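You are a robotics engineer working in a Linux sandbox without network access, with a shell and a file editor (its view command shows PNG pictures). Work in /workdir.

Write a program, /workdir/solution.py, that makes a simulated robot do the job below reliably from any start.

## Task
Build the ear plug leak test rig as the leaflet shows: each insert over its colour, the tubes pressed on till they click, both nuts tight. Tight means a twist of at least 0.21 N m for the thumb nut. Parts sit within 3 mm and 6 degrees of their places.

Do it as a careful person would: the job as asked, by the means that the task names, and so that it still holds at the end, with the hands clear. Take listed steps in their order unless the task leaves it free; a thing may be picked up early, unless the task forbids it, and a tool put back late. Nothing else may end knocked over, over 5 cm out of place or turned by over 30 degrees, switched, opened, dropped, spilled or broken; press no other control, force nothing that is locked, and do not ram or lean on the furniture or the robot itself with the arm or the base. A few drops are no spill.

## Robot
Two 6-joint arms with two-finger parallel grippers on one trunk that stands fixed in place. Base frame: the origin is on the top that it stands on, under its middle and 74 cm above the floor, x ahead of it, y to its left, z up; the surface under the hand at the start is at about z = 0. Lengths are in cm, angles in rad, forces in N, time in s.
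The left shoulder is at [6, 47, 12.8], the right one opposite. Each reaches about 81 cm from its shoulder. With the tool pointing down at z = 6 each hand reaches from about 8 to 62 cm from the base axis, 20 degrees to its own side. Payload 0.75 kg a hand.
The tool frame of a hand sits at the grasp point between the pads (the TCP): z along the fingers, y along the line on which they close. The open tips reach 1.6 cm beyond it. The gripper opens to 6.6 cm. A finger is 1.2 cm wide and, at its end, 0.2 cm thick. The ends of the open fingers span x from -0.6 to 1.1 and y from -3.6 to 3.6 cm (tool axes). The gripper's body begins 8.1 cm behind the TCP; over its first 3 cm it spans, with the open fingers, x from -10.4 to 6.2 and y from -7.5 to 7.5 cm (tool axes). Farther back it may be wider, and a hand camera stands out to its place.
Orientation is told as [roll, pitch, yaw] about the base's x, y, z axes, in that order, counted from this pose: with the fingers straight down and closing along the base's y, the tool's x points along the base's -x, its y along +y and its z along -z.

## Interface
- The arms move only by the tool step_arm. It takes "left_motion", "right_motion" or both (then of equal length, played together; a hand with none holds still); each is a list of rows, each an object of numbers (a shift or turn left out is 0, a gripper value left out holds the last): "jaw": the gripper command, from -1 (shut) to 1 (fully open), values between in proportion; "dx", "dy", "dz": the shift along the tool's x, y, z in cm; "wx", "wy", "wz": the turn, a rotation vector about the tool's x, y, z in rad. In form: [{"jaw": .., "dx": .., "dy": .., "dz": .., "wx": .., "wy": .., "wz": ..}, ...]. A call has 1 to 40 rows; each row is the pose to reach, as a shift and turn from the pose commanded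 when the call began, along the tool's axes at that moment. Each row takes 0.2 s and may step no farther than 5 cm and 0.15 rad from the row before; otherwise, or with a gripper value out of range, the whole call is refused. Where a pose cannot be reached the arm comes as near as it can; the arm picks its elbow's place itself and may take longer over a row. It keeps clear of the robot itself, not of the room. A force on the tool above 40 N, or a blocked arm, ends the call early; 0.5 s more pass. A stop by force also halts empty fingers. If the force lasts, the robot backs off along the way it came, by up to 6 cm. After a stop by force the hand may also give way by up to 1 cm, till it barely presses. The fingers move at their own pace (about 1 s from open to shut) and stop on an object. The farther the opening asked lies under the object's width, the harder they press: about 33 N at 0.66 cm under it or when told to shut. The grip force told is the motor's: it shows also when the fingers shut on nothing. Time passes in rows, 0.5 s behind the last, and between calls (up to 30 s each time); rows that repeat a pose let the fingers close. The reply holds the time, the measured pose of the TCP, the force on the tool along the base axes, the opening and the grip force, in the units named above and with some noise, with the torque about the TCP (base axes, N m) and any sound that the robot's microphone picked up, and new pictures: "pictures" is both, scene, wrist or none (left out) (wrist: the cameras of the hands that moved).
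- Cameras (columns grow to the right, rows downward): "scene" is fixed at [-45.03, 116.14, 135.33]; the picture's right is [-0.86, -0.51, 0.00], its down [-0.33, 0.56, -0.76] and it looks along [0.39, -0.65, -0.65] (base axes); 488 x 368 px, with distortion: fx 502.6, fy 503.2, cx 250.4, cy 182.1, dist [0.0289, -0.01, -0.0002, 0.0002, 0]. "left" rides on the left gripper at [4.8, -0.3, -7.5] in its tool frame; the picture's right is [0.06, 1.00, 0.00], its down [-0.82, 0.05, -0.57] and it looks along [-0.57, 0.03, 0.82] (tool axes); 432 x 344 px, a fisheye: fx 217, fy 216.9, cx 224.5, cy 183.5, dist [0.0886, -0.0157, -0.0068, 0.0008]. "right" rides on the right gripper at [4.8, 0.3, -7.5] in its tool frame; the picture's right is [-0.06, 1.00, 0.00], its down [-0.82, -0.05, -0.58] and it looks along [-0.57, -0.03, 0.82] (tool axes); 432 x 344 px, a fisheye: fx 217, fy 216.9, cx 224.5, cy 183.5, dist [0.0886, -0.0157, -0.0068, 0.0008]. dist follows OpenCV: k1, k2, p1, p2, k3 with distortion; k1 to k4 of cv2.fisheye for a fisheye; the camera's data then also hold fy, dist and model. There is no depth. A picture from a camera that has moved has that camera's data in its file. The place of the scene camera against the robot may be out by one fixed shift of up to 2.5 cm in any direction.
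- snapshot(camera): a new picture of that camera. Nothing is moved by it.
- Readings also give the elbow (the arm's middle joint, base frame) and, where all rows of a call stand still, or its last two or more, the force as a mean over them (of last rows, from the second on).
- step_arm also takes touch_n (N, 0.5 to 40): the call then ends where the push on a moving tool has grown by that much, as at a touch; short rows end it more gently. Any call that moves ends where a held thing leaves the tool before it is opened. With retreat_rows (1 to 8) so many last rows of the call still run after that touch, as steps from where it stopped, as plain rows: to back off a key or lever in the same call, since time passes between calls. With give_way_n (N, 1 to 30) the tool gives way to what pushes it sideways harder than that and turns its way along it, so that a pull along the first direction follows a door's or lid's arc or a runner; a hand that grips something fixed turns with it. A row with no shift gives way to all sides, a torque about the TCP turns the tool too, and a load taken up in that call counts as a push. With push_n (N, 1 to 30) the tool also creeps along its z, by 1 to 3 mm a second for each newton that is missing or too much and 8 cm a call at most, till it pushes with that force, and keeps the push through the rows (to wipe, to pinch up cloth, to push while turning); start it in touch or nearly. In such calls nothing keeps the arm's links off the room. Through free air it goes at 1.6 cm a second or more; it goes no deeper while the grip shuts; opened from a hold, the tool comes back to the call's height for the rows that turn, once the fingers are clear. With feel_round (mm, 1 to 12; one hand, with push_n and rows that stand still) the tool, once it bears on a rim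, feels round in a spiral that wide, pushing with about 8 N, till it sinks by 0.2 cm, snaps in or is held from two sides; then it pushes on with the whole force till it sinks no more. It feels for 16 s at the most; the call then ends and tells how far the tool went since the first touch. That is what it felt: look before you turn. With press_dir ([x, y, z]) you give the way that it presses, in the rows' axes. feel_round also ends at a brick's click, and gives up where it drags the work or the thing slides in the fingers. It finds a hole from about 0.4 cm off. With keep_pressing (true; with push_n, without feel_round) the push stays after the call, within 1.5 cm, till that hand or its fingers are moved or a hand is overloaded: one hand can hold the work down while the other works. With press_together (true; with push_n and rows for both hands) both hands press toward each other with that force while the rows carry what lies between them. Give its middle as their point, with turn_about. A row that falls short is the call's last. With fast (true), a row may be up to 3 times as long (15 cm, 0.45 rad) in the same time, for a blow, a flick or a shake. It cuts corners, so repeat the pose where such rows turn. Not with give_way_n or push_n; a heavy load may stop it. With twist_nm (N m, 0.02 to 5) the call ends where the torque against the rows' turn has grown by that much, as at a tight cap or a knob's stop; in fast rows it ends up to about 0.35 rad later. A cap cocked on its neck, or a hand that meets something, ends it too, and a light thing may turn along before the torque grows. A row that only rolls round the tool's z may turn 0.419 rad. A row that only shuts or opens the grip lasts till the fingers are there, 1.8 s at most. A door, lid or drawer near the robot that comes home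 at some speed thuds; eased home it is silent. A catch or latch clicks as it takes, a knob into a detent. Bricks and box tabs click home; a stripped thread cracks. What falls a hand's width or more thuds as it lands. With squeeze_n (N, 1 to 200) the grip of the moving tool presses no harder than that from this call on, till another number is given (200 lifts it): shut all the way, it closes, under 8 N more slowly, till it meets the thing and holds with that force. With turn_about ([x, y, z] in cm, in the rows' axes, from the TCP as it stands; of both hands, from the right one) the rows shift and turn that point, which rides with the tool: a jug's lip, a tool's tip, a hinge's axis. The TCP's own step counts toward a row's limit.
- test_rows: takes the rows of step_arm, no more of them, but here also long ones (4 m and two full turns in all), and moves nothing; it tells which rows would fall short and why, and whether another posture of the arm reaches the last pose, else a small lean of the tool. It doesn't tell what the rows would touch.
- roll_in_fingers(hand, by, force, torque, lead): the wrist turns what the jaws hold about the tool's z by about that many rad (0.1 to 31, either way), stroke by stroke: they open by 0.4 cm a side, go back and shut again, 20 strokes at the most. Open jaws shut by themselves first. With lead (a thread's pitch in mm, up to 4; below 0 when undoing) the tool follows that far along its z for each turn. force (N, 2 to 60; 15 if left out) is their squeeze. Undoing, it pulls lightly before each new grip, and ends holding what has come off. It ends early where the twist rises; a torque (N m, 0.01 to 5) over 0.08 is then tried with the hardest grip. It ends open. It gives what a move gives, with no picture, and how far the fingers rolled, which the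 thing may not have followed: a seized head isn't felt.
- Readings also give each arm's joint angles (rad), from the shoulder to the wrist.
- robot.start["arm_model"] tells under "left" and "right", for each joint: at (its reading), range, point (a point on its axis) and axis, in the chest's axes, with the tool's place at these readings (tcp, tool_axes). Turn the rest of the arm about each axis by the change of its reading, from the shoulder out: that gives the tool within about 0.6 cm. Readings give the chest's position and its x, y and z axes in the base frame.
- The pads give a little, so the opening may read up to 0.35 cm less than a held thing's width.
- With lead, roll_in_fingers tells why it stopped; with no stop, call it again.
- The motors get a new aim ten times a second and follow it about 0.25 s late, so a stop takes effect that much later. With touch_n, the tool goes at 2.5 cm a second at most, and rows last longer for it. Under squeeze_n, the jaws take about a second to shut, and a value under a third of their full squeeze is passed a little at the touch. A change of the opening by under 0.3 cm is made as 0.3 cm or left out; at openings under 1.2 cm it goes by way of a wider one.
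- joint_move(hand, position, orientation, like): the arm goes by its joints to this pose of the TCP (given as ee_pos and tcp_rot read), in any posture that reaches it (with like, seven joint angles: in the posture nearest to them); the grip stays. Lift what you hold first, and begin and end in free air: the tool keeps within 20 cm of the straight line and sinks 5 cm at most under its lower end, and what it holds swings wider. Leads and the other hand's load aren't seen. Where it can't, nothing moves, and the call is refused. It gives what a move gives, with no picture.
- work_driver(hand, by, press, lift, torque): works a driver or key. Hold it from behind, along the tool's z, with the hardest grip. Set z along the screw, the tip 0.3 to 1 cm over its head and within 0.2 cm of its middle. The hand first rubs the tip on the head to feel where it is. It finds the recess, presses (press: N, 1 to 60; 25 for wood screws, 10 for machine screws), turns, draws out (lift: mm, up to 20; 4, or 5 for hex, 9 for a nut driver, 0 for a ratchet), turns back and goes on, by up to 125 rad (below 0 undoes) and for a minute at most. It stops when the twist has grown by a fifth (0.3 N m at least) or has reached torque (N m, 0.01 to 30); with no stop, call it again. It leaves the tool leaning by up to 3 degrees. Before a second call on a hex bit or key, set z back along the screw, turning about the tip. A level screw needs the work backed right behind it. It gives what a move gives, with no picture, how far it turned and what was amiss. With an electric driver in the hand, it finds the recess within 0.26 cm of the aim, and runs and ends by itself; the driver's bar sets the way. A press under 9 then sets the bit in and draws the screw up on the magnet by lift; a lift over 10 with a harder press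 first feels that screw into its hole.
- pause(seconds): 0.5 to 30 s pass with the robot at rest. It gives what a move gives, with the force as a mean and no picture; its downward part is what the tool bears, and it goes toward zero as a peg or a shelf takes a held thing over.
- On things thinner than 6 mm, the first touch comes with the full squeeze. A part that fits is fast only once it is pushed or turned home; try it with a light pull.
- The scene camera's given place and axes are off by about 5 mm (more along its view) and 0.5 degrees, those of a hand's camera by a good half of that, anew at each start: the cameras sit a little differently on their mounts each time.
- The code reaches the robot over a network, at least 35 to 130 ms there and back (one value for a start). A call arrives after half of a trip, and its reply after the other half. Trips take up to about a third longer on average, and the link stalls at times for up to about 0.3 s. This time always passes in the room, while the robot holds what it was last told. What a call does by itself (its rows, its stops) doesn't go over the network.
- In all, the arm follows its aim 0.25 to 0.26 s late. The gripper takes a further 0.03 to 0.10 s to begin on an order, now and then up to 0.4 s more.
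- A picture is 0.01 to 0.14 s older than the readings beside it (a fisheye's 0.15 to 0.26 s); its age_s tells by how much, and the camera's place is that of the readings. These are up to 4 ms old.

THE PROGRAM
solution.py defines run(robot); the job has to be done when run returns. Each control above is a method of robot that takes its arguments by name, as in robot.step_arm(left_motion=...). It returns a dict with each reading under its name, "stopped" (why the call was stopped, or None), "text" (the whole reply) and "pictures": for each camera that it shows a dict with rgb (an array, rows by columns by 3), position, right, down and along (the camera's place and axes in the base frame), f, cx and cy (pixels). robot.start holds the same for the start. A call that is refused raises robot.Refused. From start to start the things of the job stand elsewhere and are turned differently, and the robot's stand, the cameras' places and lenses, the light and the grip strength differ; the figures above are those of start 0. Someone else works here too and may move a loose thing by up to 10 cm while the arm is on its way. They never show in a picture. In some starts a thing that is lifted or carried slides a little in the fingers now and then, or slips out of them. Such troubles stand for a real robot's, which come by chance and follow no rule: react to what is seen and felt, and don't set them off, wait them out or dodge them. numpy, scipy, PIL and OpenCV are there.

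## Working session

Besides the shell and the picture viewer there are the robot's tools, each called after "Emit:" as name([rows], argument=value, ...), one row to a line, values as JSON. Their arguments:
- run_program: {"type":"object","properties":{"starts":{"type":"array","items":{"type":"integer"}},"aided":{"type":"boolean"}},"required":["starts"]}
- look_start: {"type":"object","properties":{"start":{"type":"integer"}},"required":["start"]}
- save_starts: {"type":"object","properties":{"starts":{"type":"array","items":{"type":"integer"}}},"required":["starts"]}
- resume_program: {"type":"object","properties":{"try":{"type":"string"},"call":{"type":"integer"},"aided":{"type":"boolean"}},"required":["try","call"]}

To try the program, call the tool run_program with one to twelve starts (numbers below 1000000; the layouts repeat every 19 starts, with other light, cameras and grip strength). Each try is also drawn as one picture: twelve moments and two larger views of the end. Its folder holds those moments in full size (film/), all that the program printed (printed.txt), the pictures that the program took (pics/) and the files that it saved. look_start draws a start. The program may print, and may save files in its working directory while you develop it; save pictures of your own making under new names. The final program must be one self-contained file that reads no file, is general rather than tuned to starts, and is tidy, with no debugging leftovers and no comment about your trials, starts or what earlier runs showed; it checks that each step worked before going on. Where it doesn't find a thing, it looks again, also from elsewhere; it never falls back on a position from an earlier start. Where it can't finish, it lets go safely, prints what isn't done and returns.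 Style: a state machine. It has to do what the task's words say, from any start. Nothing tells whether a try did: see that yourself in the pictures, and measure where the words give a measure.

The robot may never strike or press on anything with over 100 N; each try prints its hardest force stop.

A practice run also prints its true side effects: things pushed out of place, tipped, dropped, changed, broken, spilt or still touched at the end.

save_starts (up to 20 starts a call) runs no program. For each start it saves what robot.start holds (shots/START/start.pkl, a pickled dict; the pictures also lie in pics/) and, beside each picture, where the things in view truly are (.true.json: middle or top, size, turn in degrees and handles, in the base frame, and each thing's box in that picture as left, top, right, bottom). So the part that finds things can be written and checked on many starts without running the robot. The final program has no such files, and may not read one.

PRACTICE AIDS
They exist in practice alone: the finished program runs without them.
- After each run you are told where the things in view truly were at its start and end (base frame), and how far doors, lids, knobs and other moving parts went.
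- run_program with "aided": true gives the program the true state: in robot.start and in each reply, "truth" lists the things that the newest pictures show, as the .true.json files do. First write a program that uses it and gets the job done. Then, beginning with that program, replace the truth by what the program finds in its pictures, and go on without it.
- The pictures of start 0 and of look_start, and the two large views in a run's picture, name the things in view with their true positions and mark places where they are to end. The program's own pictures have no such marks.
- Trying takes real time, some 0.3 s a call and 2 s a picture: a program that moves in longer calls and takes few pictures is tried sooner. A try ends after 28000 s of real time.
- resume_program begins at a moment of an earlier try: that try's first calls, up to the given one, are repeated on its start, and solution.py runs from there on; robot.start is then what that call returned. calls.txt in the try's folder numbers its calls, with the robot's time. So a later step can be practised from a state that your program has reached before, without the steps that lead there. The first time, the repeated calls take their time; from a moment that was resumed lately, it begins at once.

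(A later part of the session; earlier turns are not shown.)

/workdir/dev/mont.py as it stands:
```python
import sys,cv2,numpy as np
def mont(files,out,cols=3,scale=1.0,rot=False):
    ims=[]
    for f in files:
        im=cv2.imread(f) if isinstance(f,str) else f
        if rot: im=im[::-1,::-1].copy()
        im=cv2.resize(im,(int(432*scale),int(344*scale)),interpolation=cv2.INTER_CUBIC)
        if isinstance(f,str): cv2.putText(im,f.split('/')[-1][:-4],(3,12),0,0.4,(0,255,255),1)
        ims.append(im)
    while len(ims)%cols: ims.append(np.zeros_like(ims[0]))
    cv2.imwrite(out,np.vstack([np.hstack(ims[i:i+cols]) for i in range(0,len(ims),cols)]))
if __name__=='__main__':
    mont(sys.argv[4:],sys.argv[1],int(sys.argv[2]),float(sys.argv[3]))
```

```bash
cd /workdir && cat src/80_builder.py
```

```text
# ------------------------------------------------------------------------------------ the job

@dataclass(eq=False)
class Step:
    """One part's way into the rig."""
    verb: str
    kind: str
    tone: str
    seat: np.ndarray  # its pose on the base
    ledges: tuple     # the heights above that at which it may catch on a rim
    torque: float = 0  # for a nut that is on its post already: how tight it is to be made, in N m

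    def __str__(self):
        name = f"{self.tone} insert" if self.kind == "insert" else self.kind
        return f"{self.verb} the {name} at x = {self.seat[0, 3]:.1f}"


# Torques as the wrist reads them: the aim for a nut, and the least that will do. The wrist's own friction is
# 0.03 N m of that, and a nut resists undoing with about four fifths of the rest.
TIGHT, JUST_TIGHT = 0.39, 0.32
INSERTS = [Step("fit", "insert", colour, shift(x=x, z=5.6), (1.0,)) for colour, x in LABELS.items()]
TUBES = [Step("fit", "tube", "grey", shift(x=x, z=8.0), (0.9,)) for x in LABELS.values()]
STEPS = [Step("fit", "tray", "grey", shift(z=BASE_TOP), (0.6,)),
         Step("fit", "deck", "grey", shift(z=5.6), (POST_TOP - 5.6, THREAD_END - 5.6)),
         *INSERTS,
         # A jolt may throw a bare insert out of its hole, so each is checked again before its tube goes on.
         *(step for insert, tube in zip(INSERTS, TUBES) for step in (replace(insert, verb="check"), tube)),
         Step("fit", "bar", "grey", shift(z=15.8), (POST_TOP - 15.8, THREAD_END - 15.8)),
         *(Step("fit", "nut", "brass", shift(x=x, z=NUT_START), (POST_TOP - NUT_START,)) for x in POSTS),
         *(Step("tighten", "nut", "brass", shift(x=x, z=NUT_END), (), torque)
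           for x, torque in zip(POSTS[::-1] * 2, (0.11, TIGHT, TIGHT)))]
PLATES = ("deck", "bar")
FEET = {kind: np.array([[-x, 0, 0], [x, 0, 0]]) for kind, x in (("tray", 7.8), ("deck", POSTS[1]), ("bar", POSTS[1]))}
PECKS = np.vstack([np.zeros((2, 3)), ring(0.09, 5), np.zeros(3), ring(0.19, 8)])[:, :2]
# Tool poses of the left arm from which its camera sees the table: position, yaw, pitch.
SURVEY = [((36, 32, 27), 0.0, -0.15), ((18, 28, 27), -0.2, -0.3), ((17, 9, 27), -0.5, -0.15), ((22, 7, 27), 0.1, 0.35),
          ((31, 9, 27), -0.3, 0.0), ((31, 13, 26), -1.5, 0.3), ((39, 17, 27), -2.2, 0.2), ((44, 20, 28), -0.7, 0.1)]
PARKING = ((30, 44, 28), 0.0, 0.0)
SEARCH_TARGETS = np.array([(x, y, 0) for x in (4, 22, 40) for y in (-36, -12, 12, 36)])
STROKE = 5.0       # of the wrist, on a nut
POST_REACH = 50.0  # from a shoulder: how far out an upright hand works on a nut with ease
TOWS = np.vstack([np.zeros(3)] + [ring(radius, 16) for radius in (1.2, 2.4, 3.6)])
MAX_SETBACKS = 10  # for one step


def mirrored(arm, position, yaw, pitch):
    return pointing_down(np.multiply(position, (1, arm.side, 1)), yaw * arm.side, pitch)


class Builder:
    """The state machine. Each state is a method that gives the next state."""

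    def __init__(self, robot):
        self.link = Link(robot)
        self.arms = [Arm(name, self.link) for name in ("left", "right")]
        self.arm = self.arms[0]                   # the arm at work; the other one is parked
        self.world = World(self.arms)
        self.todo, self.setbacks = list(STEPS), 0
        self.chosen = []                          # the arms and grips that this step has tried
        self.space = Space([])
        self.table_colour = self.view = None
        self.part = self.pick = self.drop = None  # the part at hand, and where it is taken and left
        self.spot = None                          # its place on the table, if it goes there first
        self.grip = self.pinch = None             # the tool in the held part's frame: last seen, and as taken
        self.grip_seen, self.grip_tries = False, 0
        self.aside = np.zeros(2)                  # from the seat as reckoned to the seat as last seen

    def run(self):
        state = self.survey
        while state:
            try:
                state = state()
            except Setback as setback:
                state = self.after(setback)
        print("Not done: " + "; ".join(map(str, self.todo)) if self.todo else "The rig is built.")

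    def after(self, setback):
        print(f"Setback{f' ({self.step})' if self.todo else ''}: {setback}")
        self.setbacks += 1
        if self.setbacks <= MAX_SETBACKS:
            return self.recover
        return {1: self.give_up, 2: self.give_up, 3: self.set_down_here}.get(self.setbacks - MAX_SETBACKS)

    @property
    def step(self):
        return self.todo[0]

    def load(self):
        return None if self.grip is None else apply(inv(self.grip), self.part.shape.skin)

    def holding(self):
        return abs(self.arm.opening - WIDTH[self.part.kind] + 0.15) < 0.45

    def place(self):
        return shift(*self.aside) @ self.world.base.pose @ self.step.seat if self.spot is None else self.spot

    def goal(self):
        """The tool's pose with the part in its next place."""
        return self.place() @ self.drop.symmetry @ self.grip

    # -- moving

    def travel(self, goal):
        self.arm.glide(self.space.route(self.arm, self.arm.joints, goal, self.arm.opening, self.load()))

    def park(self):
        goal = self.arm.joints_for(mirrored(self.arm, *PARKING))
        if abs(self.arm.joints - goal).max() > 0.15:
            self.travel(goal)

    def engage(self, arm):
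        if arm is not self.arm:
            self.park()
            self.arm = arm

    def withdraw(self):
        """Straight up into free air."""
        arm = self.arm
        arm.anchor()
        height = self.space.headroom(arm, FULL_OPENING if self.grip is None else arm.opening, self.load())
        if height:
            arm.straight(shift(z=height) @ arm.tool(arm.joints), 0.4)

    # -- looking

    def take_view(self):
        self.view = View(self.arm, self.arm.rest(5, picture=True))
        if self.table_colour is not None:
            self.view.classify(self.table_colour)
        return self.view

    def look(self):
        """Takes a picture, measures what the hand holds and checks the table. Gives the things it showed."""
        view, world = self.take_view(), self.world
        if self.grip is not None:
            self.measure_grip(view)
        shown = world.update(view)
        if world.base in shown and self.todo:
            self.aside = ((world.base_as_seen(view) - world.base.pose) @ self.step.seat)[:2, 3]
        return shown

    def look_at(self, target, rank, lowest=22.0):
        """Looks at a point from the easiest side, or from another one for a higher rank."""
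        arms = self.arms if self.grip is None else [self.arm]
        options = [(cost + (arm is not self.arm), arm, joints) for arm in arms
                   for cost, joints in self.space.lookouts(arm, target, self.load(), lowest)]
        if not options:
            return []
        _, arm, joints = sorted(options, key=lambda option: option[0])[2 * rank % len(options)]
        self.engage(arm)
        self.travel(joints)
        if self.grip is None:
            arm.set_opening(FULL_OPENING, 4)
        return self.look()

    def measure_grip(self, view):
        """Fits the held part as it was pinched, or farther afield where that shows clearly better: it may slide."""
        to_camera, held = inv(view.arm.mount()), inv(self.pinch)
        centred = shift(held[0, 3], 0, held[2, 3]) @ turn(y=np.arctan2(held[0, 2], held[2, 2]))
        blockers = [(body.shape, inv(view.camera()) @ body.pose) for body in self.world.bodies]

        def fit_near(swing, slack, doubt):
            guess = shift(z=1.0) @ turn(y=swing) @ shift(z=-1.0) @ centred
            return Fitter(view.between_fingers(), self.part.shape, self.part.tone, to_camera @ guess,
                          to_camera @ shift(z=1.0), (0.01, slack, 0.01, doubt, 0.05, doubt), blockers).run()

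        tight, loose = (0.01, 0.02) if self.part.kind == "nut" else (0.02, 0.1)
        fit = fit_near(0, tight, 0.05)
        for enough, swings, slack, doubt in ((0.85, [0], loose, 0.3), (0.6, spread(-0.8, 0.8, 0.2), 0.1, 0.7)):
            if fit.matched < enough or not fit.plausible():
                other = max((fit_near(swing, slack, doubt) for swing in swings), key=Fit.merit)
                if other.beats(fit):
                    fit, self.pinch = other, inv(view.arm.mount() @ other.pose)
        self.grip_seen = fit.plausible()
        if self.grip_seen:
            self.grip = inv(view.arm.mount() @ fit.pose)
        view.loads = [(self.part.shape, to_camera @ inv(self.grip))]

    def insist_on_grip(self):
        if not (self.grip_seen and self.holding()):
            raise Setback("the part does not show in the hand")

    def vantage(self, near):
        """Joints close to the pose from which the camera sees much of the base past the load."""
        arm, options = self.arm, []
        for radius, lift in itertools.product((0, 5, 10, 15), (0, 4)):
            for offset in ring(radius, 8 if radius else 1):
                joints = arm.joints_for(shift(*offset + (0, 0, lift)) @ near)
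                if joints is not None and self.space.clearance(arm, joints, arm.opening, self.load()) >= FREE_AIR:
                    fitter = self.world.fitter(self.view, self.world.base, camera=arm.tool(joints) @ arm.mount())
                    options.append((min(len(fitter.edges(fitter.guess).points), 220) - 4 * (radius + lift), joints))
        return max(options, key=lambda option: option[0], default=(0, self.drop.top))[1]

    # -- states: finding things

    def survey(self):
        """Sweeps both cameras over the table; from other angles after a setback."""
        views, veer = [], 0.35 * np.sin(2 * self.setbacks)
        for arm in self.arms:
            x, y, _ = arm.tool(arm.joints)[:3, 3]
            if abs(y) < 20:
                arm.glide(arm.path([pointing_down((x - 2, y + 3 * arm.side, 26))]))
            arm.glide(arm.path([mirrored(arm, *PARKING)]), jaw=1)
        for self.arm in self.arms:
            for position, yaw, pitch in SURVEY:
                self.arm.glide(self.arm.path([mirrored(self.arm, position, yaw + veer, pitch)]))
                views.append(self.take_view())
            self.arm.glide(self.arm.path([mirrored(self.arm, *PARKING)]))
        self.table_colour = np.median(np.vstack([view.colour[:140][view.clear[:140]][::7] for view in views]), axis=0)
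        for view in views:
            view.classify(self.table_colour)
        self.world.find_base(views)
        if self.world.base is None:
            raise Setback("the base is nowhere to be seen")
        self.world.resight(views)
        self.world.detect(views, self.world.unfound)
        for arm in self.arms:
            arm.mount_doubt = 8
        for view in views:
            view.clear = view.clear_of_fingers()
        self.world.resight(views)
        return self.plan

    def missing(self):
        """The parts that are not found, the one that is needed now first."""
        parts = [item for item in self.world.unfound if item[0] in WIDTH]
        return sorted(parts, key=lambda item: item != (self.step.kind, self.step.tone))

    def search(self):
        """Looks for a missing part: where it was last, from several sides, and then all over the table."""
        world, wanted, views = self.world, self.missing()[0], [self.view]
        self.space = Space(world.bodies)
        last = world.last_seen.get(wanted, world.base.centre) * (1, 1, 0)
        targets = [(last, rank + self.setbacks) for rank in range(3)]
        targets += [(target, 0) for target in sorted(SEARCH_TARGETS, key=lambda target: norm(target - last))]
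        for target, rank in targets:
            self.look_at(target, rank)
            views.append(self.view)
            for part in world.detect(views[-3:], [wanted], fallen=True):
                if self.inspect(part):
                    return self.plan
                views.clear()
        raise Setback(f"the {wanted[1]} {wanted[0]} is nowhere to be seen")

    def inspect(self, part):
        """Looks closely from three sides at what seems to be the part. Gives it as it lies, or None."""
        views, self.space = [], Space(self.world.bodies)
        self.world.bodies.remove(part)
        self.world.unfound.append((part.kind, part.tone))
        for rank in range(3):
            self.look_at(part.centre, rank, lowest=16.0 if part.kind in TIPPED else 22.0)
            views.append(self.view)
        return self.world.recognise(views, Body(part.kind, part.tone, part.pose, fallen=True))

    def find_rig(self):
        """Looks for the base from several sides, with the part in the hand."""
        for rank in range(5):
            self.world.refind_base(self.view)
            self.space = Space(self.world.bodies)
            if self.world.base in self.look_at(self.world.base.centre, rank):
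                return self.arrive
        raise Setback("the base is nowhere to be seen")

    # -- states: bringing a part to its place

    def step_for(self, part):
        return next(step for step in self.todo if (step.kind, step.tone) == (part.kind, part.tone))

    def space_without(self, part, steps=()):
        """The room round a part, once these steps are done."""
        to_come = [Body(step.kind, step.tone, self.world.base.pose @ step.seat) for step in steps]
        return Space([body for body in self.world.bodies if body is not part] + to_come)

    def picks(self, space, part):
        return space.stations(self.arms, part.kind, part.pose, LIFT, GRIPS[part.kind])

    def drops(self, space, step, grips=None):
        """The stations at the step's seat. A nut needs an upright hand, whose camera looks down on the post."""
        grips = [(cost, grip) for cost, grip in grips or GRIPS[step.kind] if step.kind != "nut" or grip[2, 2] < -0.9]
        return space.stations(self.arms, step.kind, self.world.base.pose @ step.seat, step.ledges[0] + 1.0, grips)

    def plan(self):
        """Decides what is to be done next for the step at hand."""
        if not self.todo:
            return self.finish
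        if self.grip is not None:
            return self.reroute
        if seated := self.world.seated(self.step.kind, self.step.seat):
            self.part = seated
            return self.tighten if self.step.torque else self.check
        if self.missing() and (self.setbacks < 2 or not self.world.loose(self.step.kind, self.step.tone)):
            return self.search
        return self.look_ahead if self.step.kind in ("deck", "tube", "bar") and self.setbacks < 2 else self.choose

    def look_ahead(self):
        """Moves a part that is needed later to a free spot, if the growing rig would put it out of reach."""
        for part in self.world.bodies:
            if part.kind in WIDTH and part.seat is None and norm((part.centre - self.world.base.centre)[:2]) < 25:
                step = self.step_for(part)
                later = self.space_without(part, self.todo[:self.todo.index(step)])
< truncated lines 301-387 >
...l, 1.0)
        self.look()
        self.insist_on_grip()
        return self.carry

    def carry(self):
        if self.spot is None:
            self.travel(self.vantage(self.arm.tool(self.drop.top)))
            if self.world.base not in self.look():
                return self.find_rig
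        return self.arrive

    def arrive(self):
        arm = self.arm
        for arrived in (False, True):
            slid = untwist(inv(self.drop.grip) @ self.grip)
            if norm(slid[:3]) > 0.12 or norm(slid[3:]) > 0.8 or norm((arm.tool(self.drop.top) - self.goal())[:2, 3]) > 1.5:
                raise Setback("the part has slid in the fingers, or its place has moved")
            if not arrived:
                joints = arm.joints_for(shift(z=self.drop.height) @ self.goal(), margin=0)
                self.travel(self.drop.top if joints is None else joints)
                self.look()
        return self.seat

    def misses(self, offset=(0, 0)):
        """From where each foot of the held part is to stand to where it is."""
        feet = apply(inv(self.grip), FEET.get(self.part.kind, np.zeros((1, 3))))
        return apply(self.arm.tool(self.arm.joints), feet) - apply(shift(*offset) @ self.goal(), feet)

    def height(self):
        return self.misses()[:, 2].mean()

    def move_to(self, height, step=0.2, **options):
        self.arm.straight(shift(z=height) @ self.goal(), step, **options)

    def hover(self, height, offset=(0, 0)):
        for _ in range(6):
            self.arm.nudge(shift(*offset, height) @ self.goal())
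            if norm((self.misses(offset) - (0, 0, height)) * (1, 1, 0.4)).max() < 0.05:
                break

    def peck(self, ledge, attempt):
        """Comes straight down on a rim from just above it; a little to the side on later attempts."""
        offset = PECKS[attempt]
        self.hover(ledge + 0.2, offset)
        for depth in (-0.05, 0.1, 0.3, 0.45)[:3 if self.part.kind in PLATES else 4]:
            self.arm.nudge(shift(*offset, ledge - depth) @ self.goal(), learn=depth < 0.2)

    def ease_on(self, ledge, attempt):
        """The same as a peck, but in one slow move, which does not jolt the loose inserts."""
        if attempt:
            self.move_to(ledge + 0.5)
        self.hover(ledge + 0.4, PECKS[attempt])
        for depth in (0.45, 0.75):
            self.arm.straight(shift(*PECKS[attempt], ledge - depth) @ self.goal(), 0.1, learn=False)
            if not ledge - 0.25 < self.height() < ledge - 0.03:  # clearly in, or clearly caught
                break

    def tip_in(self, ledge, attempt):
        """Dips one side of a plate's holes past the step on the posts, slides up to them and levels it."""
        side, along, place = (-1) ** attempt, (0, 0.06, -0.06)[attempt // 2 % 3], self.place()
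        for roll, across, depth in ((0.035, -0.08, -0.2), (0.035, -0.08, 0.15), (0.03, 0.12, 0.25), (0, 0.05, 0.35)):
            pose = place @ shift(along, side * across, ledge - depth) @ turn(x=side * roll) @ inv(place) @ self.goal()
            self.arm.straight(pose, 0.1 if across < 0 else 0.03, learn=depth < 0)

    def feel_past(self, ledge, way):
        """Lowers the part past a rim that may catch it."""
        self.move_to(ledge + 0.6, 0.6)
        for attempt in range(len(PECKS)):
            way(ledge, attempt)
            self.look()
            self.insist_on_grip()
            if self.misses()[:, 2].max() < ledge - (0.11 if self.part.kind in PLATES else 0.22):
                return
        raise Setback("the part does not go in")

    def lower(self):
        """Takes the part down to its place or the table; a plate that tilts and jams is measured and levelled."""
        for _ in range(3):
            for height in spread(0, max(self.height(), 0.01), 1.0)[-2::-1]:
                self.move_to(max(height, 0.05), learn=height > 0)
                if self.height() > height + 0.4:
                    break
            else:
                return
            if self.spot is not None:
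                return
            self.look()
            self.move_to(self.height() + 0.3)
        raise Setback("the part is blocked")

    def seat(self):
        if self.spot is None:
            self.insist_on_grip()
            ways = [self.ease_on] if self.part.kind in ("insert", "tube") else [self.peck, self.tip_in]
            for ledge, way in zip(self.step.ledges, ways):
                self.feel_past(ledge, way)
        self.lower()
        return self.tow if self.spot is None and self.step.kind == "deck" else self.release

    def overreach(self, base_pose):
        posts = apply(base_pose, FEET["deck"])[:, :2]
        return max(min(norm(arm.root()[:2, 3] - post) for arm in self.arms) - POST_REACH for post in posts)

    def tow(self):
        """Finds the rig a place a little nearer, if an upright hand could not reach over both posts otherwise."""
        world, base = self.world, self.world.base
        others = Space([body for body in world.bodies if body is not base and body.seat is None])
        for way in sorted(TOWS, key=lambda way: 3 * max(self.overreach(shift(*way) @ base.pose), 0) + norm(way)):
            if not way.any():
                break
            swept = apply(base.pose, base.shape.skin) + np.outer((0.3, 0.6, 1), way)[:, None]
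            if others.gap(swept).min() > 0.5 and others.station(self.arm, "deck", shift(*way) @ self.place(), self.grip,
                                                                self.drop.symmetry, self.drop.height):
                world.forget(base)
                world.move_rig(shift(*way) @ base.pose)
                return self.drag
        return self.release

    def drag(self):
        """Takes the deck, and the rig with it, to the new place. The arm gives way, so it is aimed past that."""
        beyond = np.zeros(2)
        for _ in range(3):
            self.arm.straight(shift(*beyond, 0.05) @ self.goal(), 0.15, learn=False)
            miss = self.misses()[:, :2].mean(0)
            if norm(miss) < 0.4:
                break
            beyond = np.clip(beyond - miss, -2, 2)
        return self.release

    def note_left(self):
        """The part is out of the hand, and taken to be in its next place."""
        part = self.part
        part.pose, part.fallen, self.grip = self.place() @ self.drop.symmetry, False, None
        part.seat = self.step.seat @ self.drop.symmetry if self.spot is None else None
        self.world.bodies.append(part)

    def release(self):
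        goal = self.goal()
        self.arm.let_go(WIDTH[self.part.kind])
        self.note_left()
        self.arm.straight(shift(z=self.drop.height) @ goal, 0.8)
        self.arm.set_opening(open_for(self.part.kind), 2)
        self.look()
        return self.plan

    def fit_part(self):
        """The pose of the part on the rig in the newest picture, or None: as reckoned, unless another shows better."""
        fit = self.world.fitter(self.view, self.part, 0.1).run()
        if fit.matched < 0.85:
            other = self.world.fitter(self.view, self.part, 0.7, 0.07).run()
            fit = other if other.beats(fit) else fit
        return self.view.camera() @ fit.pose if fit.plausible() else None

    def check(self):
        """Looks whether the part stands in its place; from other sides too before it is taken up again."""
        part, self.space, elsewhere = self.part, Space(self.world.bodies), None
        for rank in range(5):
            if rank:
                self.look_at(part.centre, rank - 1)
            pose = self.fit_part()
            if pose is not None and part.is_near(pose):
                return {"tube": self.press, "nut": self.run_down}.get(part.kind, self.advance)
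            elsewhere = elsewhere if pose is None else pose
        part.seat = None
        if elsewhere is None:
            self.world.lose(part)
        else:
            part.pose, part.fallen = elsewhere, True
        raise Setback("the part is not in its place")

    def advance(self):
        if self.todo.pop(0).kind in PLATES:
            self.world.join(self.part)
        self.setbacks, self.chosen = 0, []
        return self.plan

    # -- states: making parts fast

    def take_station(self, grips, rise):
        """Brings the better arm over the part that stands on the rig."""
        part, self.space = self.part, Space(self.world.bodies)
        stations = self.space_without(part).stations(self.arms, part.kind, part.pose, rise, grips, carried=False).values()
        if not stations:
            raise Setback("no arm reaches the part on the rig")
        self.pick = min(stations, key=lambda station: station.cost + 0.3 * (station.arm is not self.arm))
        self.engage(self.pick.arm)
        self.travel(self.pick.top)

    def sight_part(self):
        """Looks at the part on the rig; gives the way from its middle as reckoned to its middle as seen."""
        self.look()
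        pose = self.fit_part()
        return np.zeros(3) if pose is None else apply(pose, self.part.shape.skin.mean(0)) - self.part.centre

    def press(self):
        """Sets both fingertips on the tube's rim and pushes, harder and harder, till it clicks."""
        if self.link.clicked:
            return self.advance
        self.take_station(ON_RIM, 3.0)
        arm, tool = self.arm, shift(*self.sight_part()[:2]) @ self.pick.tool(self.part.pose)
        arm.set_opening(2.55)
        arm.straight(shift(z=1.0) @ tool, 0.5)
        for height in (0.5, 0.3, 0.3):
            arm.nudge(shift(z=height) @ tool)
        force = 0
        while force < 60 and not self.link.clicked and arm.tool(arm.joints)[2, 3] > tool[2, 3] - 0.8:
            arm.push(tool, force, force := force + 3)
        while force > 0:
            arm.push(tool, force, force := max(force - 6, 0))
        arm.nudge(shift(z=0.3) @ arm.tool(arm.joints))
        arm.straight(shift(z=self.pick.height) @ tool, 0.8)
        if not self.link.clicked:
            raise Setback("the tube does not click")
        self.part.seat = shift(z=-0.2) @ self.part.seat
        arm.set_opening(FULL_OPENING, 3)
        self.look()
        return self.advance

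    def sink_nut(self, way):
        self.part.seat = shift(z=-way) @ self.part.seat
        self.world.move_rig(self.world.base.pose)

    def regrip_nut(self, squeeze):
        """Opens, winds the wrist back, centres and shuts on the nut; tells how much higher than reckoned it shows."""
        arm = self.arm
        arm.set_opening(open_for("nut"), 3)
        arm.spin(-arm.spun - STROKE / 2, 0.4)
        aside = self.sight_part()
        middle, tool = self.part.pose[:3, 3] + (*aside[:2], self.pick.grip[2, 3]), arm.tool(arm.joints)
        tool = pointing_down(middle, np.arctan2(-tool[1, 0], -tool[0, 0]))
        if norm(middle - arm.tool(arm.joints)[:3, 3]) > 0.5:
            arm.straight(tool, 0.3)
        for _ in range(5):
            if norm((middle - arm.tool(arm.joints)[:3, 3]) * (1, 1, 0.5)) > 0.05:
                arm.nudge(tool)
        arm.aim = arm.joints
        arm.set_opening(0, 6, squeeze)
        if not self.holding():
            self.leave_nut()
            raise Setback("the fingers did not close on the nut")
        return aside[2]

    def turn_nut(self, angle, speed):
        self.sink_nut(LEAD * angle)
        self.arm.spin(angle, speed)

    def leave_nut(self):
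        self.arm.let_go(WIDTH["nut"])
        self.withdraw()

    def run_down(self):
        """Spins the nut down to just above the bar: one nut that pressed on it alone would tip it."""
        self.take_station(ON_NUT, 2.5)
        lags = [0, 0]
        for _ in range(16):
            left = (self.part.seat[2, 3] - NUT_END - 0.04) / LEAD
            if left < 1:
                self.leave_nut()
                return self.advance
            lags.append(self.regrip_nut(12))
            if min(lags[-3:]) > 0.25:
                self.sink_nut(-0.2)
                lags.append(0)
            self.turn_nut(min(left, STROKE), 0.3)
        self.leave_nut()
        raise Setback("the nut does not go down its thread")

    def tighten(self):
        """Turns the nut on in small steps till two readings in a row show the torque; regrips where the pads slip."""
        self.take_station(ON_NUT, 2.5)
        arm, wanted = self.arm, self.step.torque
        for _ in range(6):
            self.regrip_nut(200)
            torques, start = [0, 0], arm.tool(arm.joints)[:3, 3]
            while arm.spun < STROKE / 2:
                self.turn_nut(0.07 if torques[-1] < 0.25 else 0.04, 0.04)
                torques.append(arm.torque)
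                if min(torques[-2:]) > wanted:
                    self.leave_nut()
                    return self.advance
                if arm.opening < 2.68 or norm(arm.tool(arm.joints)[:3, 3] - start) > 0.35:
                    wanted = min(wanted, max(wanted - 0.025, JUST_TIGHT))
                    break
        self.leave_nut()
        raise Setback("the nut does not get tight")

    # -- states: trouble and the end

    def get_clear(self):
        """Notes it if the hand has lost its part, and takes the hand into free air."""
        arm = self.arm
        arm.anchor()
        if self.grip is not None and arm.opening < 1.2:
            if self.spot is None and norm(self.misses()[:, :2]).max() < 0.4:
                self.note_left()
            else:
                self.part.pose, self.grip = arm.tool(arm.joints) @ inv(self.grip), None
                self.world.lose(self.part)
        if self.grip is None and arm.squeezing:
            arm.let_go(WIDTH[self.part.kind])
        self.withdraw()

    def recover(self):
        """Gets the hand clear and takes stock."""
        if self.world.base is None:
            return self.survey
        self.get_clear()
        if self.grip is None:
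            self.arm.set_opening(FULL_OPENING)
        self.look()
        return self.plan

    def give_up(self):
        """Sets down on the table what the hand still holds."""
        self.get_clear()
        if self.grip is not None:
            self.space = Space(self.world.bodies)
            self.choose_spot({})
            self.travel(self.drop.top)
            self.lower()
            self.release()
        return self.finish

    def set_down_here(self):
        """The last resort: sinks straight down till the part bears on something, and lets go."""
        arm = self.arm
        arm.anchor()
        if self.grip is not None:
            tool = arm.tool(arm.joints)
            points = apply(tool, self.load())
            depth = next(depth for depth in np.arange(0, 60, 0.1)
                         if points[:, 2].min() < depth or self.space.gap(points - (0, 0, depth)).min() < 0)
            self.grip = None
            try:
                arm.straight(shift(z=-depth) @ tool, 0.3)
            finally:
                arm.let_go(WIDTH[self.part.kind])
            self.withdraw()

    def finish(self):
        self.park()


def run(robot):
    Builder(robot).run()
```

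```bash
cd /workdir && sed -n 298,392p src/80_builder.py
```

```text
            if part.kind in WIDTH and part.seat is None and norm((part.centre - self.world.base.centre)[:2]) < 25:
                step = self.step_for(part)
                later = self.space_without(part, self.todo[:self.todo.index(step)])
                if step is not self.step and not later.reaches(self.arms, part):
                    self.part, self.space = part, self.space_without(part)
                    if len(self.chosen) < 4 and (picks := self.picks(self.space, part)):
                        self.pick, self.drop, self.spot = later.relay(part.kind, picks, self.drops(later, step))
                        return self.approach
        return self.choose

    def choose(self):
        """Chooses a part, an arm and a grip; and a spot on the way, if no one grip serves both ends."""
        plans = []
        for part in self.world.loose(self.step.kind, self.step.tone):
            space = self.space_without(part)
            picks, drops = self.picks(space, part), self.drops(space, self.step)
            for key in picks:
                picks[key].cost += 2 * self.chosen.count(key) * (self.setbacks > 1)
            plans.append((space.direct(picks, drops), part, space, picks, drops))
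        (_, self.pick, self.drop), self.part, self.space, picks, drops = min(plans, key=lambda plan: (plan[0][0], not plan[3]))
        self.spot = None
        if not drops or len(self.chosen) > 2 * MAX_SETBACKS:
            raise Setback("no grip brings the part to its place")
        if not picks:
            return self.dislodge
        if self.pick is None:
            self.pick, self.drop, self.spot = self.space.relay(self.step.kind, picks, drops)
        return self.approach

    def dislodge(self):
        """Pushes a part that no grip reaches with the fingertips; it is then looked for anew."""
        part, others, self.space = self.part, self.space, Space(self.world.bodies)
        if not (push := others.shove(self.arms, part, self.space)):
            self.world.lose(part)
            raise Setback("the part lies out of reach")
        arm, top, start, way = push
        self.chosen.append((arm, None))
        self.engage(arm)
        self.arm.set_opening(POKER)
        self.travel(top)
        arm.straight(start, 0.5)
        part.pose, self.space = shift(*way) @ part.pose, others
        self.world.lose(part)
        for share in (1, 0.8):
            arm.straight(shift(*share * way) @ start, 0.25)
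        return self.recover

    def reroute(self):
        """Finds a way on for the part as it now sits in the hand: to the rig, or to the table for a fresh grip."""
        self.space, self.spot, step = Space(self.world.bodies), None, self.step_for(self.part)
        self.grip_tries += 1
        self.drop = self.drops(self.space, step, [(0, self.grip)]).get((self.arm, id(self.grip)))
        if self.drop is None or step is not self.step or not (self.grip_seen and self.holding()) or self.grip_tries > 1:
            self.choose_spot(self.drops(self.space, step))
        return self.carry

    def choose_spot(self, drops):
        held = {(self.arm, id(self.grip)): Station(self.arm, self.grip, np.eye(4), 0, self.arm.joints, 0)}
        _, self.drop, self.spot = self.space.relay(self.part.kind, held, drops)

    def approach(self):
        self.chosen.append((self.pick.arm, id(self.pick.grip)))
        self.engage(self.pick.arm)
        before = self.part.pose
        self.travel(self.pick.top)
        self.arm.set_opening(FULL_OPENING, 3)
        shown = self.look()
        if self.part in self.world.bodies and self.part not in shown:
            self.world.lose(self.part)
        if self.part not in shown or norm(untwist(inv(before) @ self.part.pose)[3:]) > 0.6:
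            raise Setback("the part is not where it was")
        return self.grasp

    def grasp(self):
        arm, tool, opening = self.arm, self.pick.tool(self.part.pose), open_for(self.part.kind)
        arm.straight(shift(z=self.pick.height) @ tool, 1.0, jaw=jaw_for(opening))
        for height in (3.0, 1.0, 0.35, 0.0):
            arm.straight(shift(z=height) @ tool, 0.5)
        arm.set_opening(0, 8)
        if not self.holding():
            arm.set_opening(opening)
            self.world.lose(self.part)
            raise Setback("the fingers did not close on the part")
        self.world.remove(self.part)
        self.grip = self.pinch = inv(self.part.pose @ self.pick.symmetry) @ arm.tool(arm.joints)
        self.grip_tries, self.link.clicked = 0, False
        aside = self.space.way_out(apply(self.part.pose, self.part.shape.skin))
        if aside.any():
            arm.straight(shift(*aside[:2], 0.4) @ tool, 0.3)
        arm.straight(shift(*aside[:2], self.pick.height) @ tool, 1.0)
        self.look()
        self.insist_on_grip()
        return self.carry

    def carry(self):
```

```bash
cd /workdir && ls runs/076_start126 | head -30; ls runs/076_start126 | grep -E '^v0(7|8|9)|^v10|state0(7|8|9)|state10'; cat dev/q7.py; cat dev/dbg.py; cat dev/e3.py; cat dev/x14.py
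```

```text
calls.txt
film
film.png
log.pkl
log.txt
pics
printed.txt
solution.py
state000.pkl
state039.pkl
state042.pkl
state050.pkl
state052.pkl
state054.pkl
state065.pkl
state072.pkl
state075.pkl
state083.pkl
state085.pkl
state086.pkl
state088.pkl
state094.pkl
state101.pkl
state104.pkl
state112.pkl
state114.pkl
state116.pkl
state149.pkl
state156.pkl
state159.pkl
state072.pkl
state075.pkl
state083.pkl
state085.pkl
state086.pkl
state088.pkl
state094.pkl
state101.pkl
state104.pkl
v072.jpg
v075.jpg
v083.jpg
v085.jpg
v086.jpg
v088.jpg
v101.jpg
v104.jpg
exec(open('/workdir/dev/q6.py').read().split("if __name__=='__main__':\n  for run")[0])
def at(run,n):
    s=max(x for x,_ in states(run) if x<n);b=state(run,s);v=viewof(b,run,n);b.link.readings.update(logof(run)[n][2]);b.view=v;b.arm=v.arm
    if b.grip is not None: b.measure_grip(v)
    return b,v
def desc(f): return 'n%d m%.2f w%.2f c%.2f'%(f.count,f.matched,f.weakest,f.coloured)
def rd(a,name): return np.array(a.link.readings[f"{a.name}_{name}"])
Arm.read=rd
def overlay(b,view,name,extra=(),k=2):
    o=cv2.resize(view.lens['rgb'][...,::-1],None,fx=k,fy=k,interpolation=cv2.INTER_CUBIC);C=inv(view.camera())
    items=[(x.shape,C@x.pose,(0,0,255)) for x in b.world.bodies]+[(s,p,(255,0,255)) for s,p in list(view.loads)+list(extra)]
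    for i,(s,p,col) in enumerate(items):
        f=Fitter(view,s,'grey',p,p,np.ones(6),[(a,c) for j,(a,c,_) in enumerate(items) if j!=i])
        for u in f.edges(p).pixels: cv2.circle(o,tuple((((u+.5)*k-.5)*16).astype(int)),10,col,-1,cv2.LINE_AA,4)
    cv2.putText(o,name,(4,16),0,0.6,(0,255,255),1);cv2.imwrite(name+'.jpg',o)
_call=Link.call
def call(l,name,**k):
    r=_call(l,name,**k)
    if r['stopped'] or extra(r): print('   #%d %s'%(l.robot.n(),name),r['stopped'] or '',*extra(r))
    return r
Link.call=call
_straight=Arm.straight
def straight(a,pose,step,**k):
    _straight(a,pose,step,**k);M=a.tool(a.joints)
    if Debug.verbose: print('   #%d z %.2f err'%(a.link.robot.n(),pose[2,3]),((M-pose)[:3,3]*10).round(1),'F',a.read('force'),'w',a.opening)
Arm.straight=straight
_push=Arm.push
def push(a,pose,f0,f):
    c=a.link.clicked;_push(a,pose,f0,f)
    if Debug.pushes or c!=a.link.clicked: print('   push',f,((a.tool(a.joints)-pose)[:3,3]*10).round(1),a.read('force'),a.opening)
Arm.push=push
_turn=Builder.turn_nut
def turn_nut(b,angle,speed):
    _turn(b,angle,speed);print('%.2f'%b.arm.torque,end=' ')
Builder.turn_nut=turn_nut
def register():
    m=types.ModuleType(__name__);m.__dict__.update(globals());sys.modules[__name__]=m
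class Debug(Builder):
    verbose=False;pushes=False
    def __init__(s,robot):
        s.spy=Spy(robot);super().__init__(s.spy);s.t0=time.time()
    def n(s): return s.spy.n()
    def dump(s,state):
        register();keep=(s.spy,s.space,s.view);s.spy=s.link.robot=s.space=None
        if keep[2] is not None: s.view=copy.copy(s.view);s.view.slopes=s.view.colour=s.view.ridges=None
        try: pickle.dump((s,state,keep[0].n()),open('state%03d.pkl'%keep[0].n(),'wb'))
        finally: s.spy,s.space,s.view=keep;s.link.robot=s.spy
    @staticmethod
    def resume(robot,path):
        register();s,state,n=pickle.load(open(path,'rb'));s.spy=s.link.robot=Spy(robot);s.spy.first=n;s.t0=time.time()
        fresh=Builder(s.spy)
        if 'arm' not in s.__dict__: s.arm=s.pick.arm
        for k,v in fresh.__dict__.items(): s.__dict__.setdefault(k,v)
        for k,v in fresh.world.__dict__.items(): s.world.__dict__.setdefault(k,v)
        for x in s.world.bodies+s.world.retired+[s.part]:
            if x is not None and x.kind!="base": x.shape=SHAPES[x.kind]
        s.todo=STEPS[len(STEPS)-len(s.todo):] if not s.todo or 'verb' in s.todo[0].__dict__ else STEPS[STEPS.index([t for t in STEPS if t.verb!='check'][-len(s.todo)]):]
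        s.space=Space([x for x in s.world.bodies if x is not s.part])
        if s.view is not None:
            v=s.view;w=View(v.arm,{**s.link.readings,'pictures':{v.arm.name:v.lens}});v.arm.mounts.pop();v.slopes,v.colour=w.slopes,w.colour;v.classify(s.table_colour)
        return s,getattr(s,state)
    def look(s):
        g=s.grip;P=s.world.base.pose if s.world.base else None;old=list(s.world.bodies)
        try: shown=super().look()
        finally: overlay(s,s.view,'v%03d'%s.n())
        d=untwist(inv(P)@s.world.base.pose)
        gd=None if g is None else untwist(g@inv(s.grip))*np.r_[[57.3]*3,[10]*3]
        print('   #%d look'%s.n(),''.join('B' if x.kind=='base' else x.kind[0] for x in shown),*(['base d %.1f %.1f %.1f'%(d[3]*10,d[4]*10,np.degrees(d[2]))] if norm(d[3:])>0.03 else []),*(['grip d',gd.round(1)] if g is not None and abs(gd).max()>0.8 else []),*(['UNSEEN'] if g is not None and not s.grip_seen else []),*(['miss',(s.misses()*[10,10,1]).round(2).tolist(),'Fz',s.arm.read('force')[2]] if g is not None and s.drop and norm(s.misses()[0,:2])<1 else []),*['GONE '+x.kind for x in old if x not in s.world.bodies])
        return shown
def drive(b,state,stop=lambda b,st:False,quiet=False):
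    out=sys.stdout;notes=[]
    if quiet: sys.stdout=open('log.txt','w',buffering=1)
    try:
        while state:
            b.dump(state.__name__)
            if stop(b,state): break
            print('#%d t%.0f/%.0f %s %s'%(b.n(),b.link.readings['time'],time.time()-b.t0,state.__name__,b.step if b.todo else ''),flush=True)
            st=state
            try: state=state()
            except Setback as e: notes.append('#%d %s %s: %s'%(b.n(),st.__name__,b.step.kind if b.todo else '',str(e)[:70]));print('SETBACK',end=' ');state=b.after(e);continue
            if state==b.approach or st==b.reroute: print('   ',b.drop.arm.name,b.part.centre,'cost %.1f %.1f'%(b.pick.cost,b.drop.cost),'tilt %.0f'%np.degrees(np.arctan2(-b.drop.grip[0,2],-b.drop.grip[2,2])),'h',b.pick.height,b.drop.height,'' if b.spot is None else b.spot[:2,3])
            if st==b.survey: print('   unfound',b.world.unfound)
    except Exception: print(traceback.format_exc()[-1200:]);notes.append(traceback.format_exc()[-500:])
    finally:
        b.spy.save();sys.stdout=out
        if quiet: print('left',len(b.todo),'real %.0f s'%(time.time()-b.t0));print('\n'.join([x for k,x in enumerate(notes) if k==0 or x.split(' ',1)[1]!=notes[k-1].split(' ',1)[1]][:14]))
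def tilt_of(p): return np.degrees(np.arccos(np.clip(p[2,2],-1,1)))
_recognise=World.recognise
def recognise(w,views,guess,**kw):
    T=[];_s=w.sight
    def sight(v,body,*a): T.append(body);return _s(v,body,*a)
    w.sight=sight
    try: r=_recognise(w,views,guess,**kw)
    finally: del w.sight
    if guess.fallen:
        e={}
        for t in T: k=int(round(tilt_of(t.pose)));e[k]=max(e.get(k,0),int(t.evidence()))
        print('   recognise',guess.kind,guess.centre,e,None if r is None else (r.centre,'tilt %.0f'%tilt_of(r.pose),len(r.sightings)))
    return r
World.recognise=recognise
def run(robot):
    b=Debug(robot);drive(b,b.survey,quiet=True)
def run(robot):
    t=robot.start['time'];_,run,n,stop=min((abs(t-a),r,n,s) for a,r,n,s in ((459,113,167,'insert'),(1764,112,590,'bar'),(1663,113,755,'none')))
    b,st=Debug.resume(robot,'/workdir/runs/072_start%d/state%03d.pkl'%(run,n))
    if n==167: st=b.tow
    if n==590: st=b.recover
    if n==755: st=b.plan
    drive(b,st,lambda b,st:bool(b.todo) and b.step.kind==stop,quiet=False if n==167 else True)
```

```bash
cd /workdir && R=runs/076_start126; python dev/mont.py dev/m.png 3 0.6 $R/v075.jpg $R/v083.jpg $R/v085.jpg $R/v086.jpg $R/v088.jpg $R/v101.jpg $R/v114.jpg $R/v116.jpg $R/v156.jpg
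```

```text
(no output)
```

View /workdir/dev/m.png

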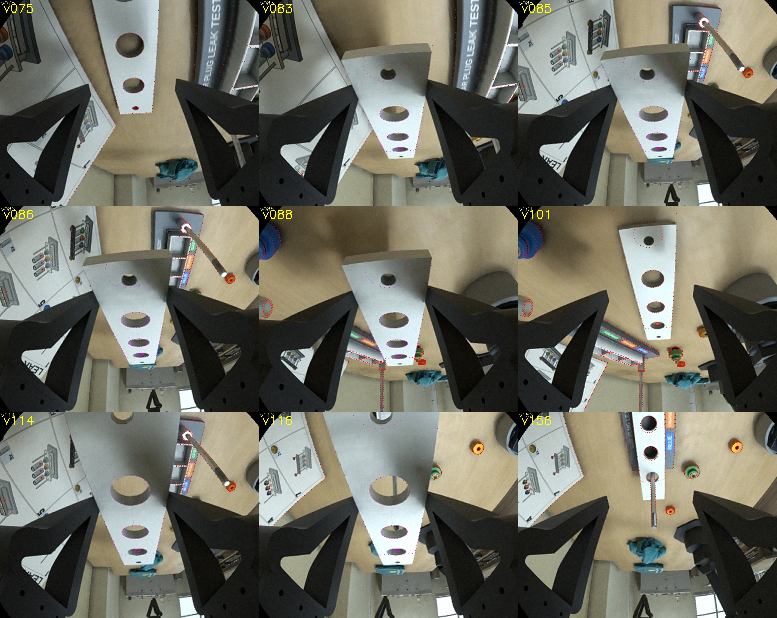

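```bash
cd /workdir && R=runs/076_start126; python dev/mont.py dev/m.png 2 0.9 $R/v075.jpg $R/v083.jpg $R/v101.jpg $R/v104.jpg $R/v112.jpg $R/v116.jpg; sed -n 1,174p src/20_shapes.py | grep -n -i -E "deck|plate|GRIPS" 
```

```text
44:    def topped_with(self, plate, z):
45:        """A copy with a plate lying on it at this height."""
47:        both.boxes += [(low + lift, high + lift) for low, high in plate.boxes]
48:        both.skin = np.vstack([self.skin, plate.skin + lift])
49:        return both.edge(plate.points + lift, plate.tangents)
109:    deck = Shape().box(11.2, 2.5, 1.0)
113:        deck.circle(x, 1.26, 1.0)
117:        deck.circle(x, 0.42, 1.0)
136:    return {"base": base, "tray": tray, "deck": deck, "insert": insert, "tube": tube, "bar": bar, "nut": nut,
141:WIDTH = {"tray": 4.4, "deck": 5.0, "bar": 4.0, "insert": 3.8, "tube": 3.2, "nut": 2.9}  # between the fingers
```

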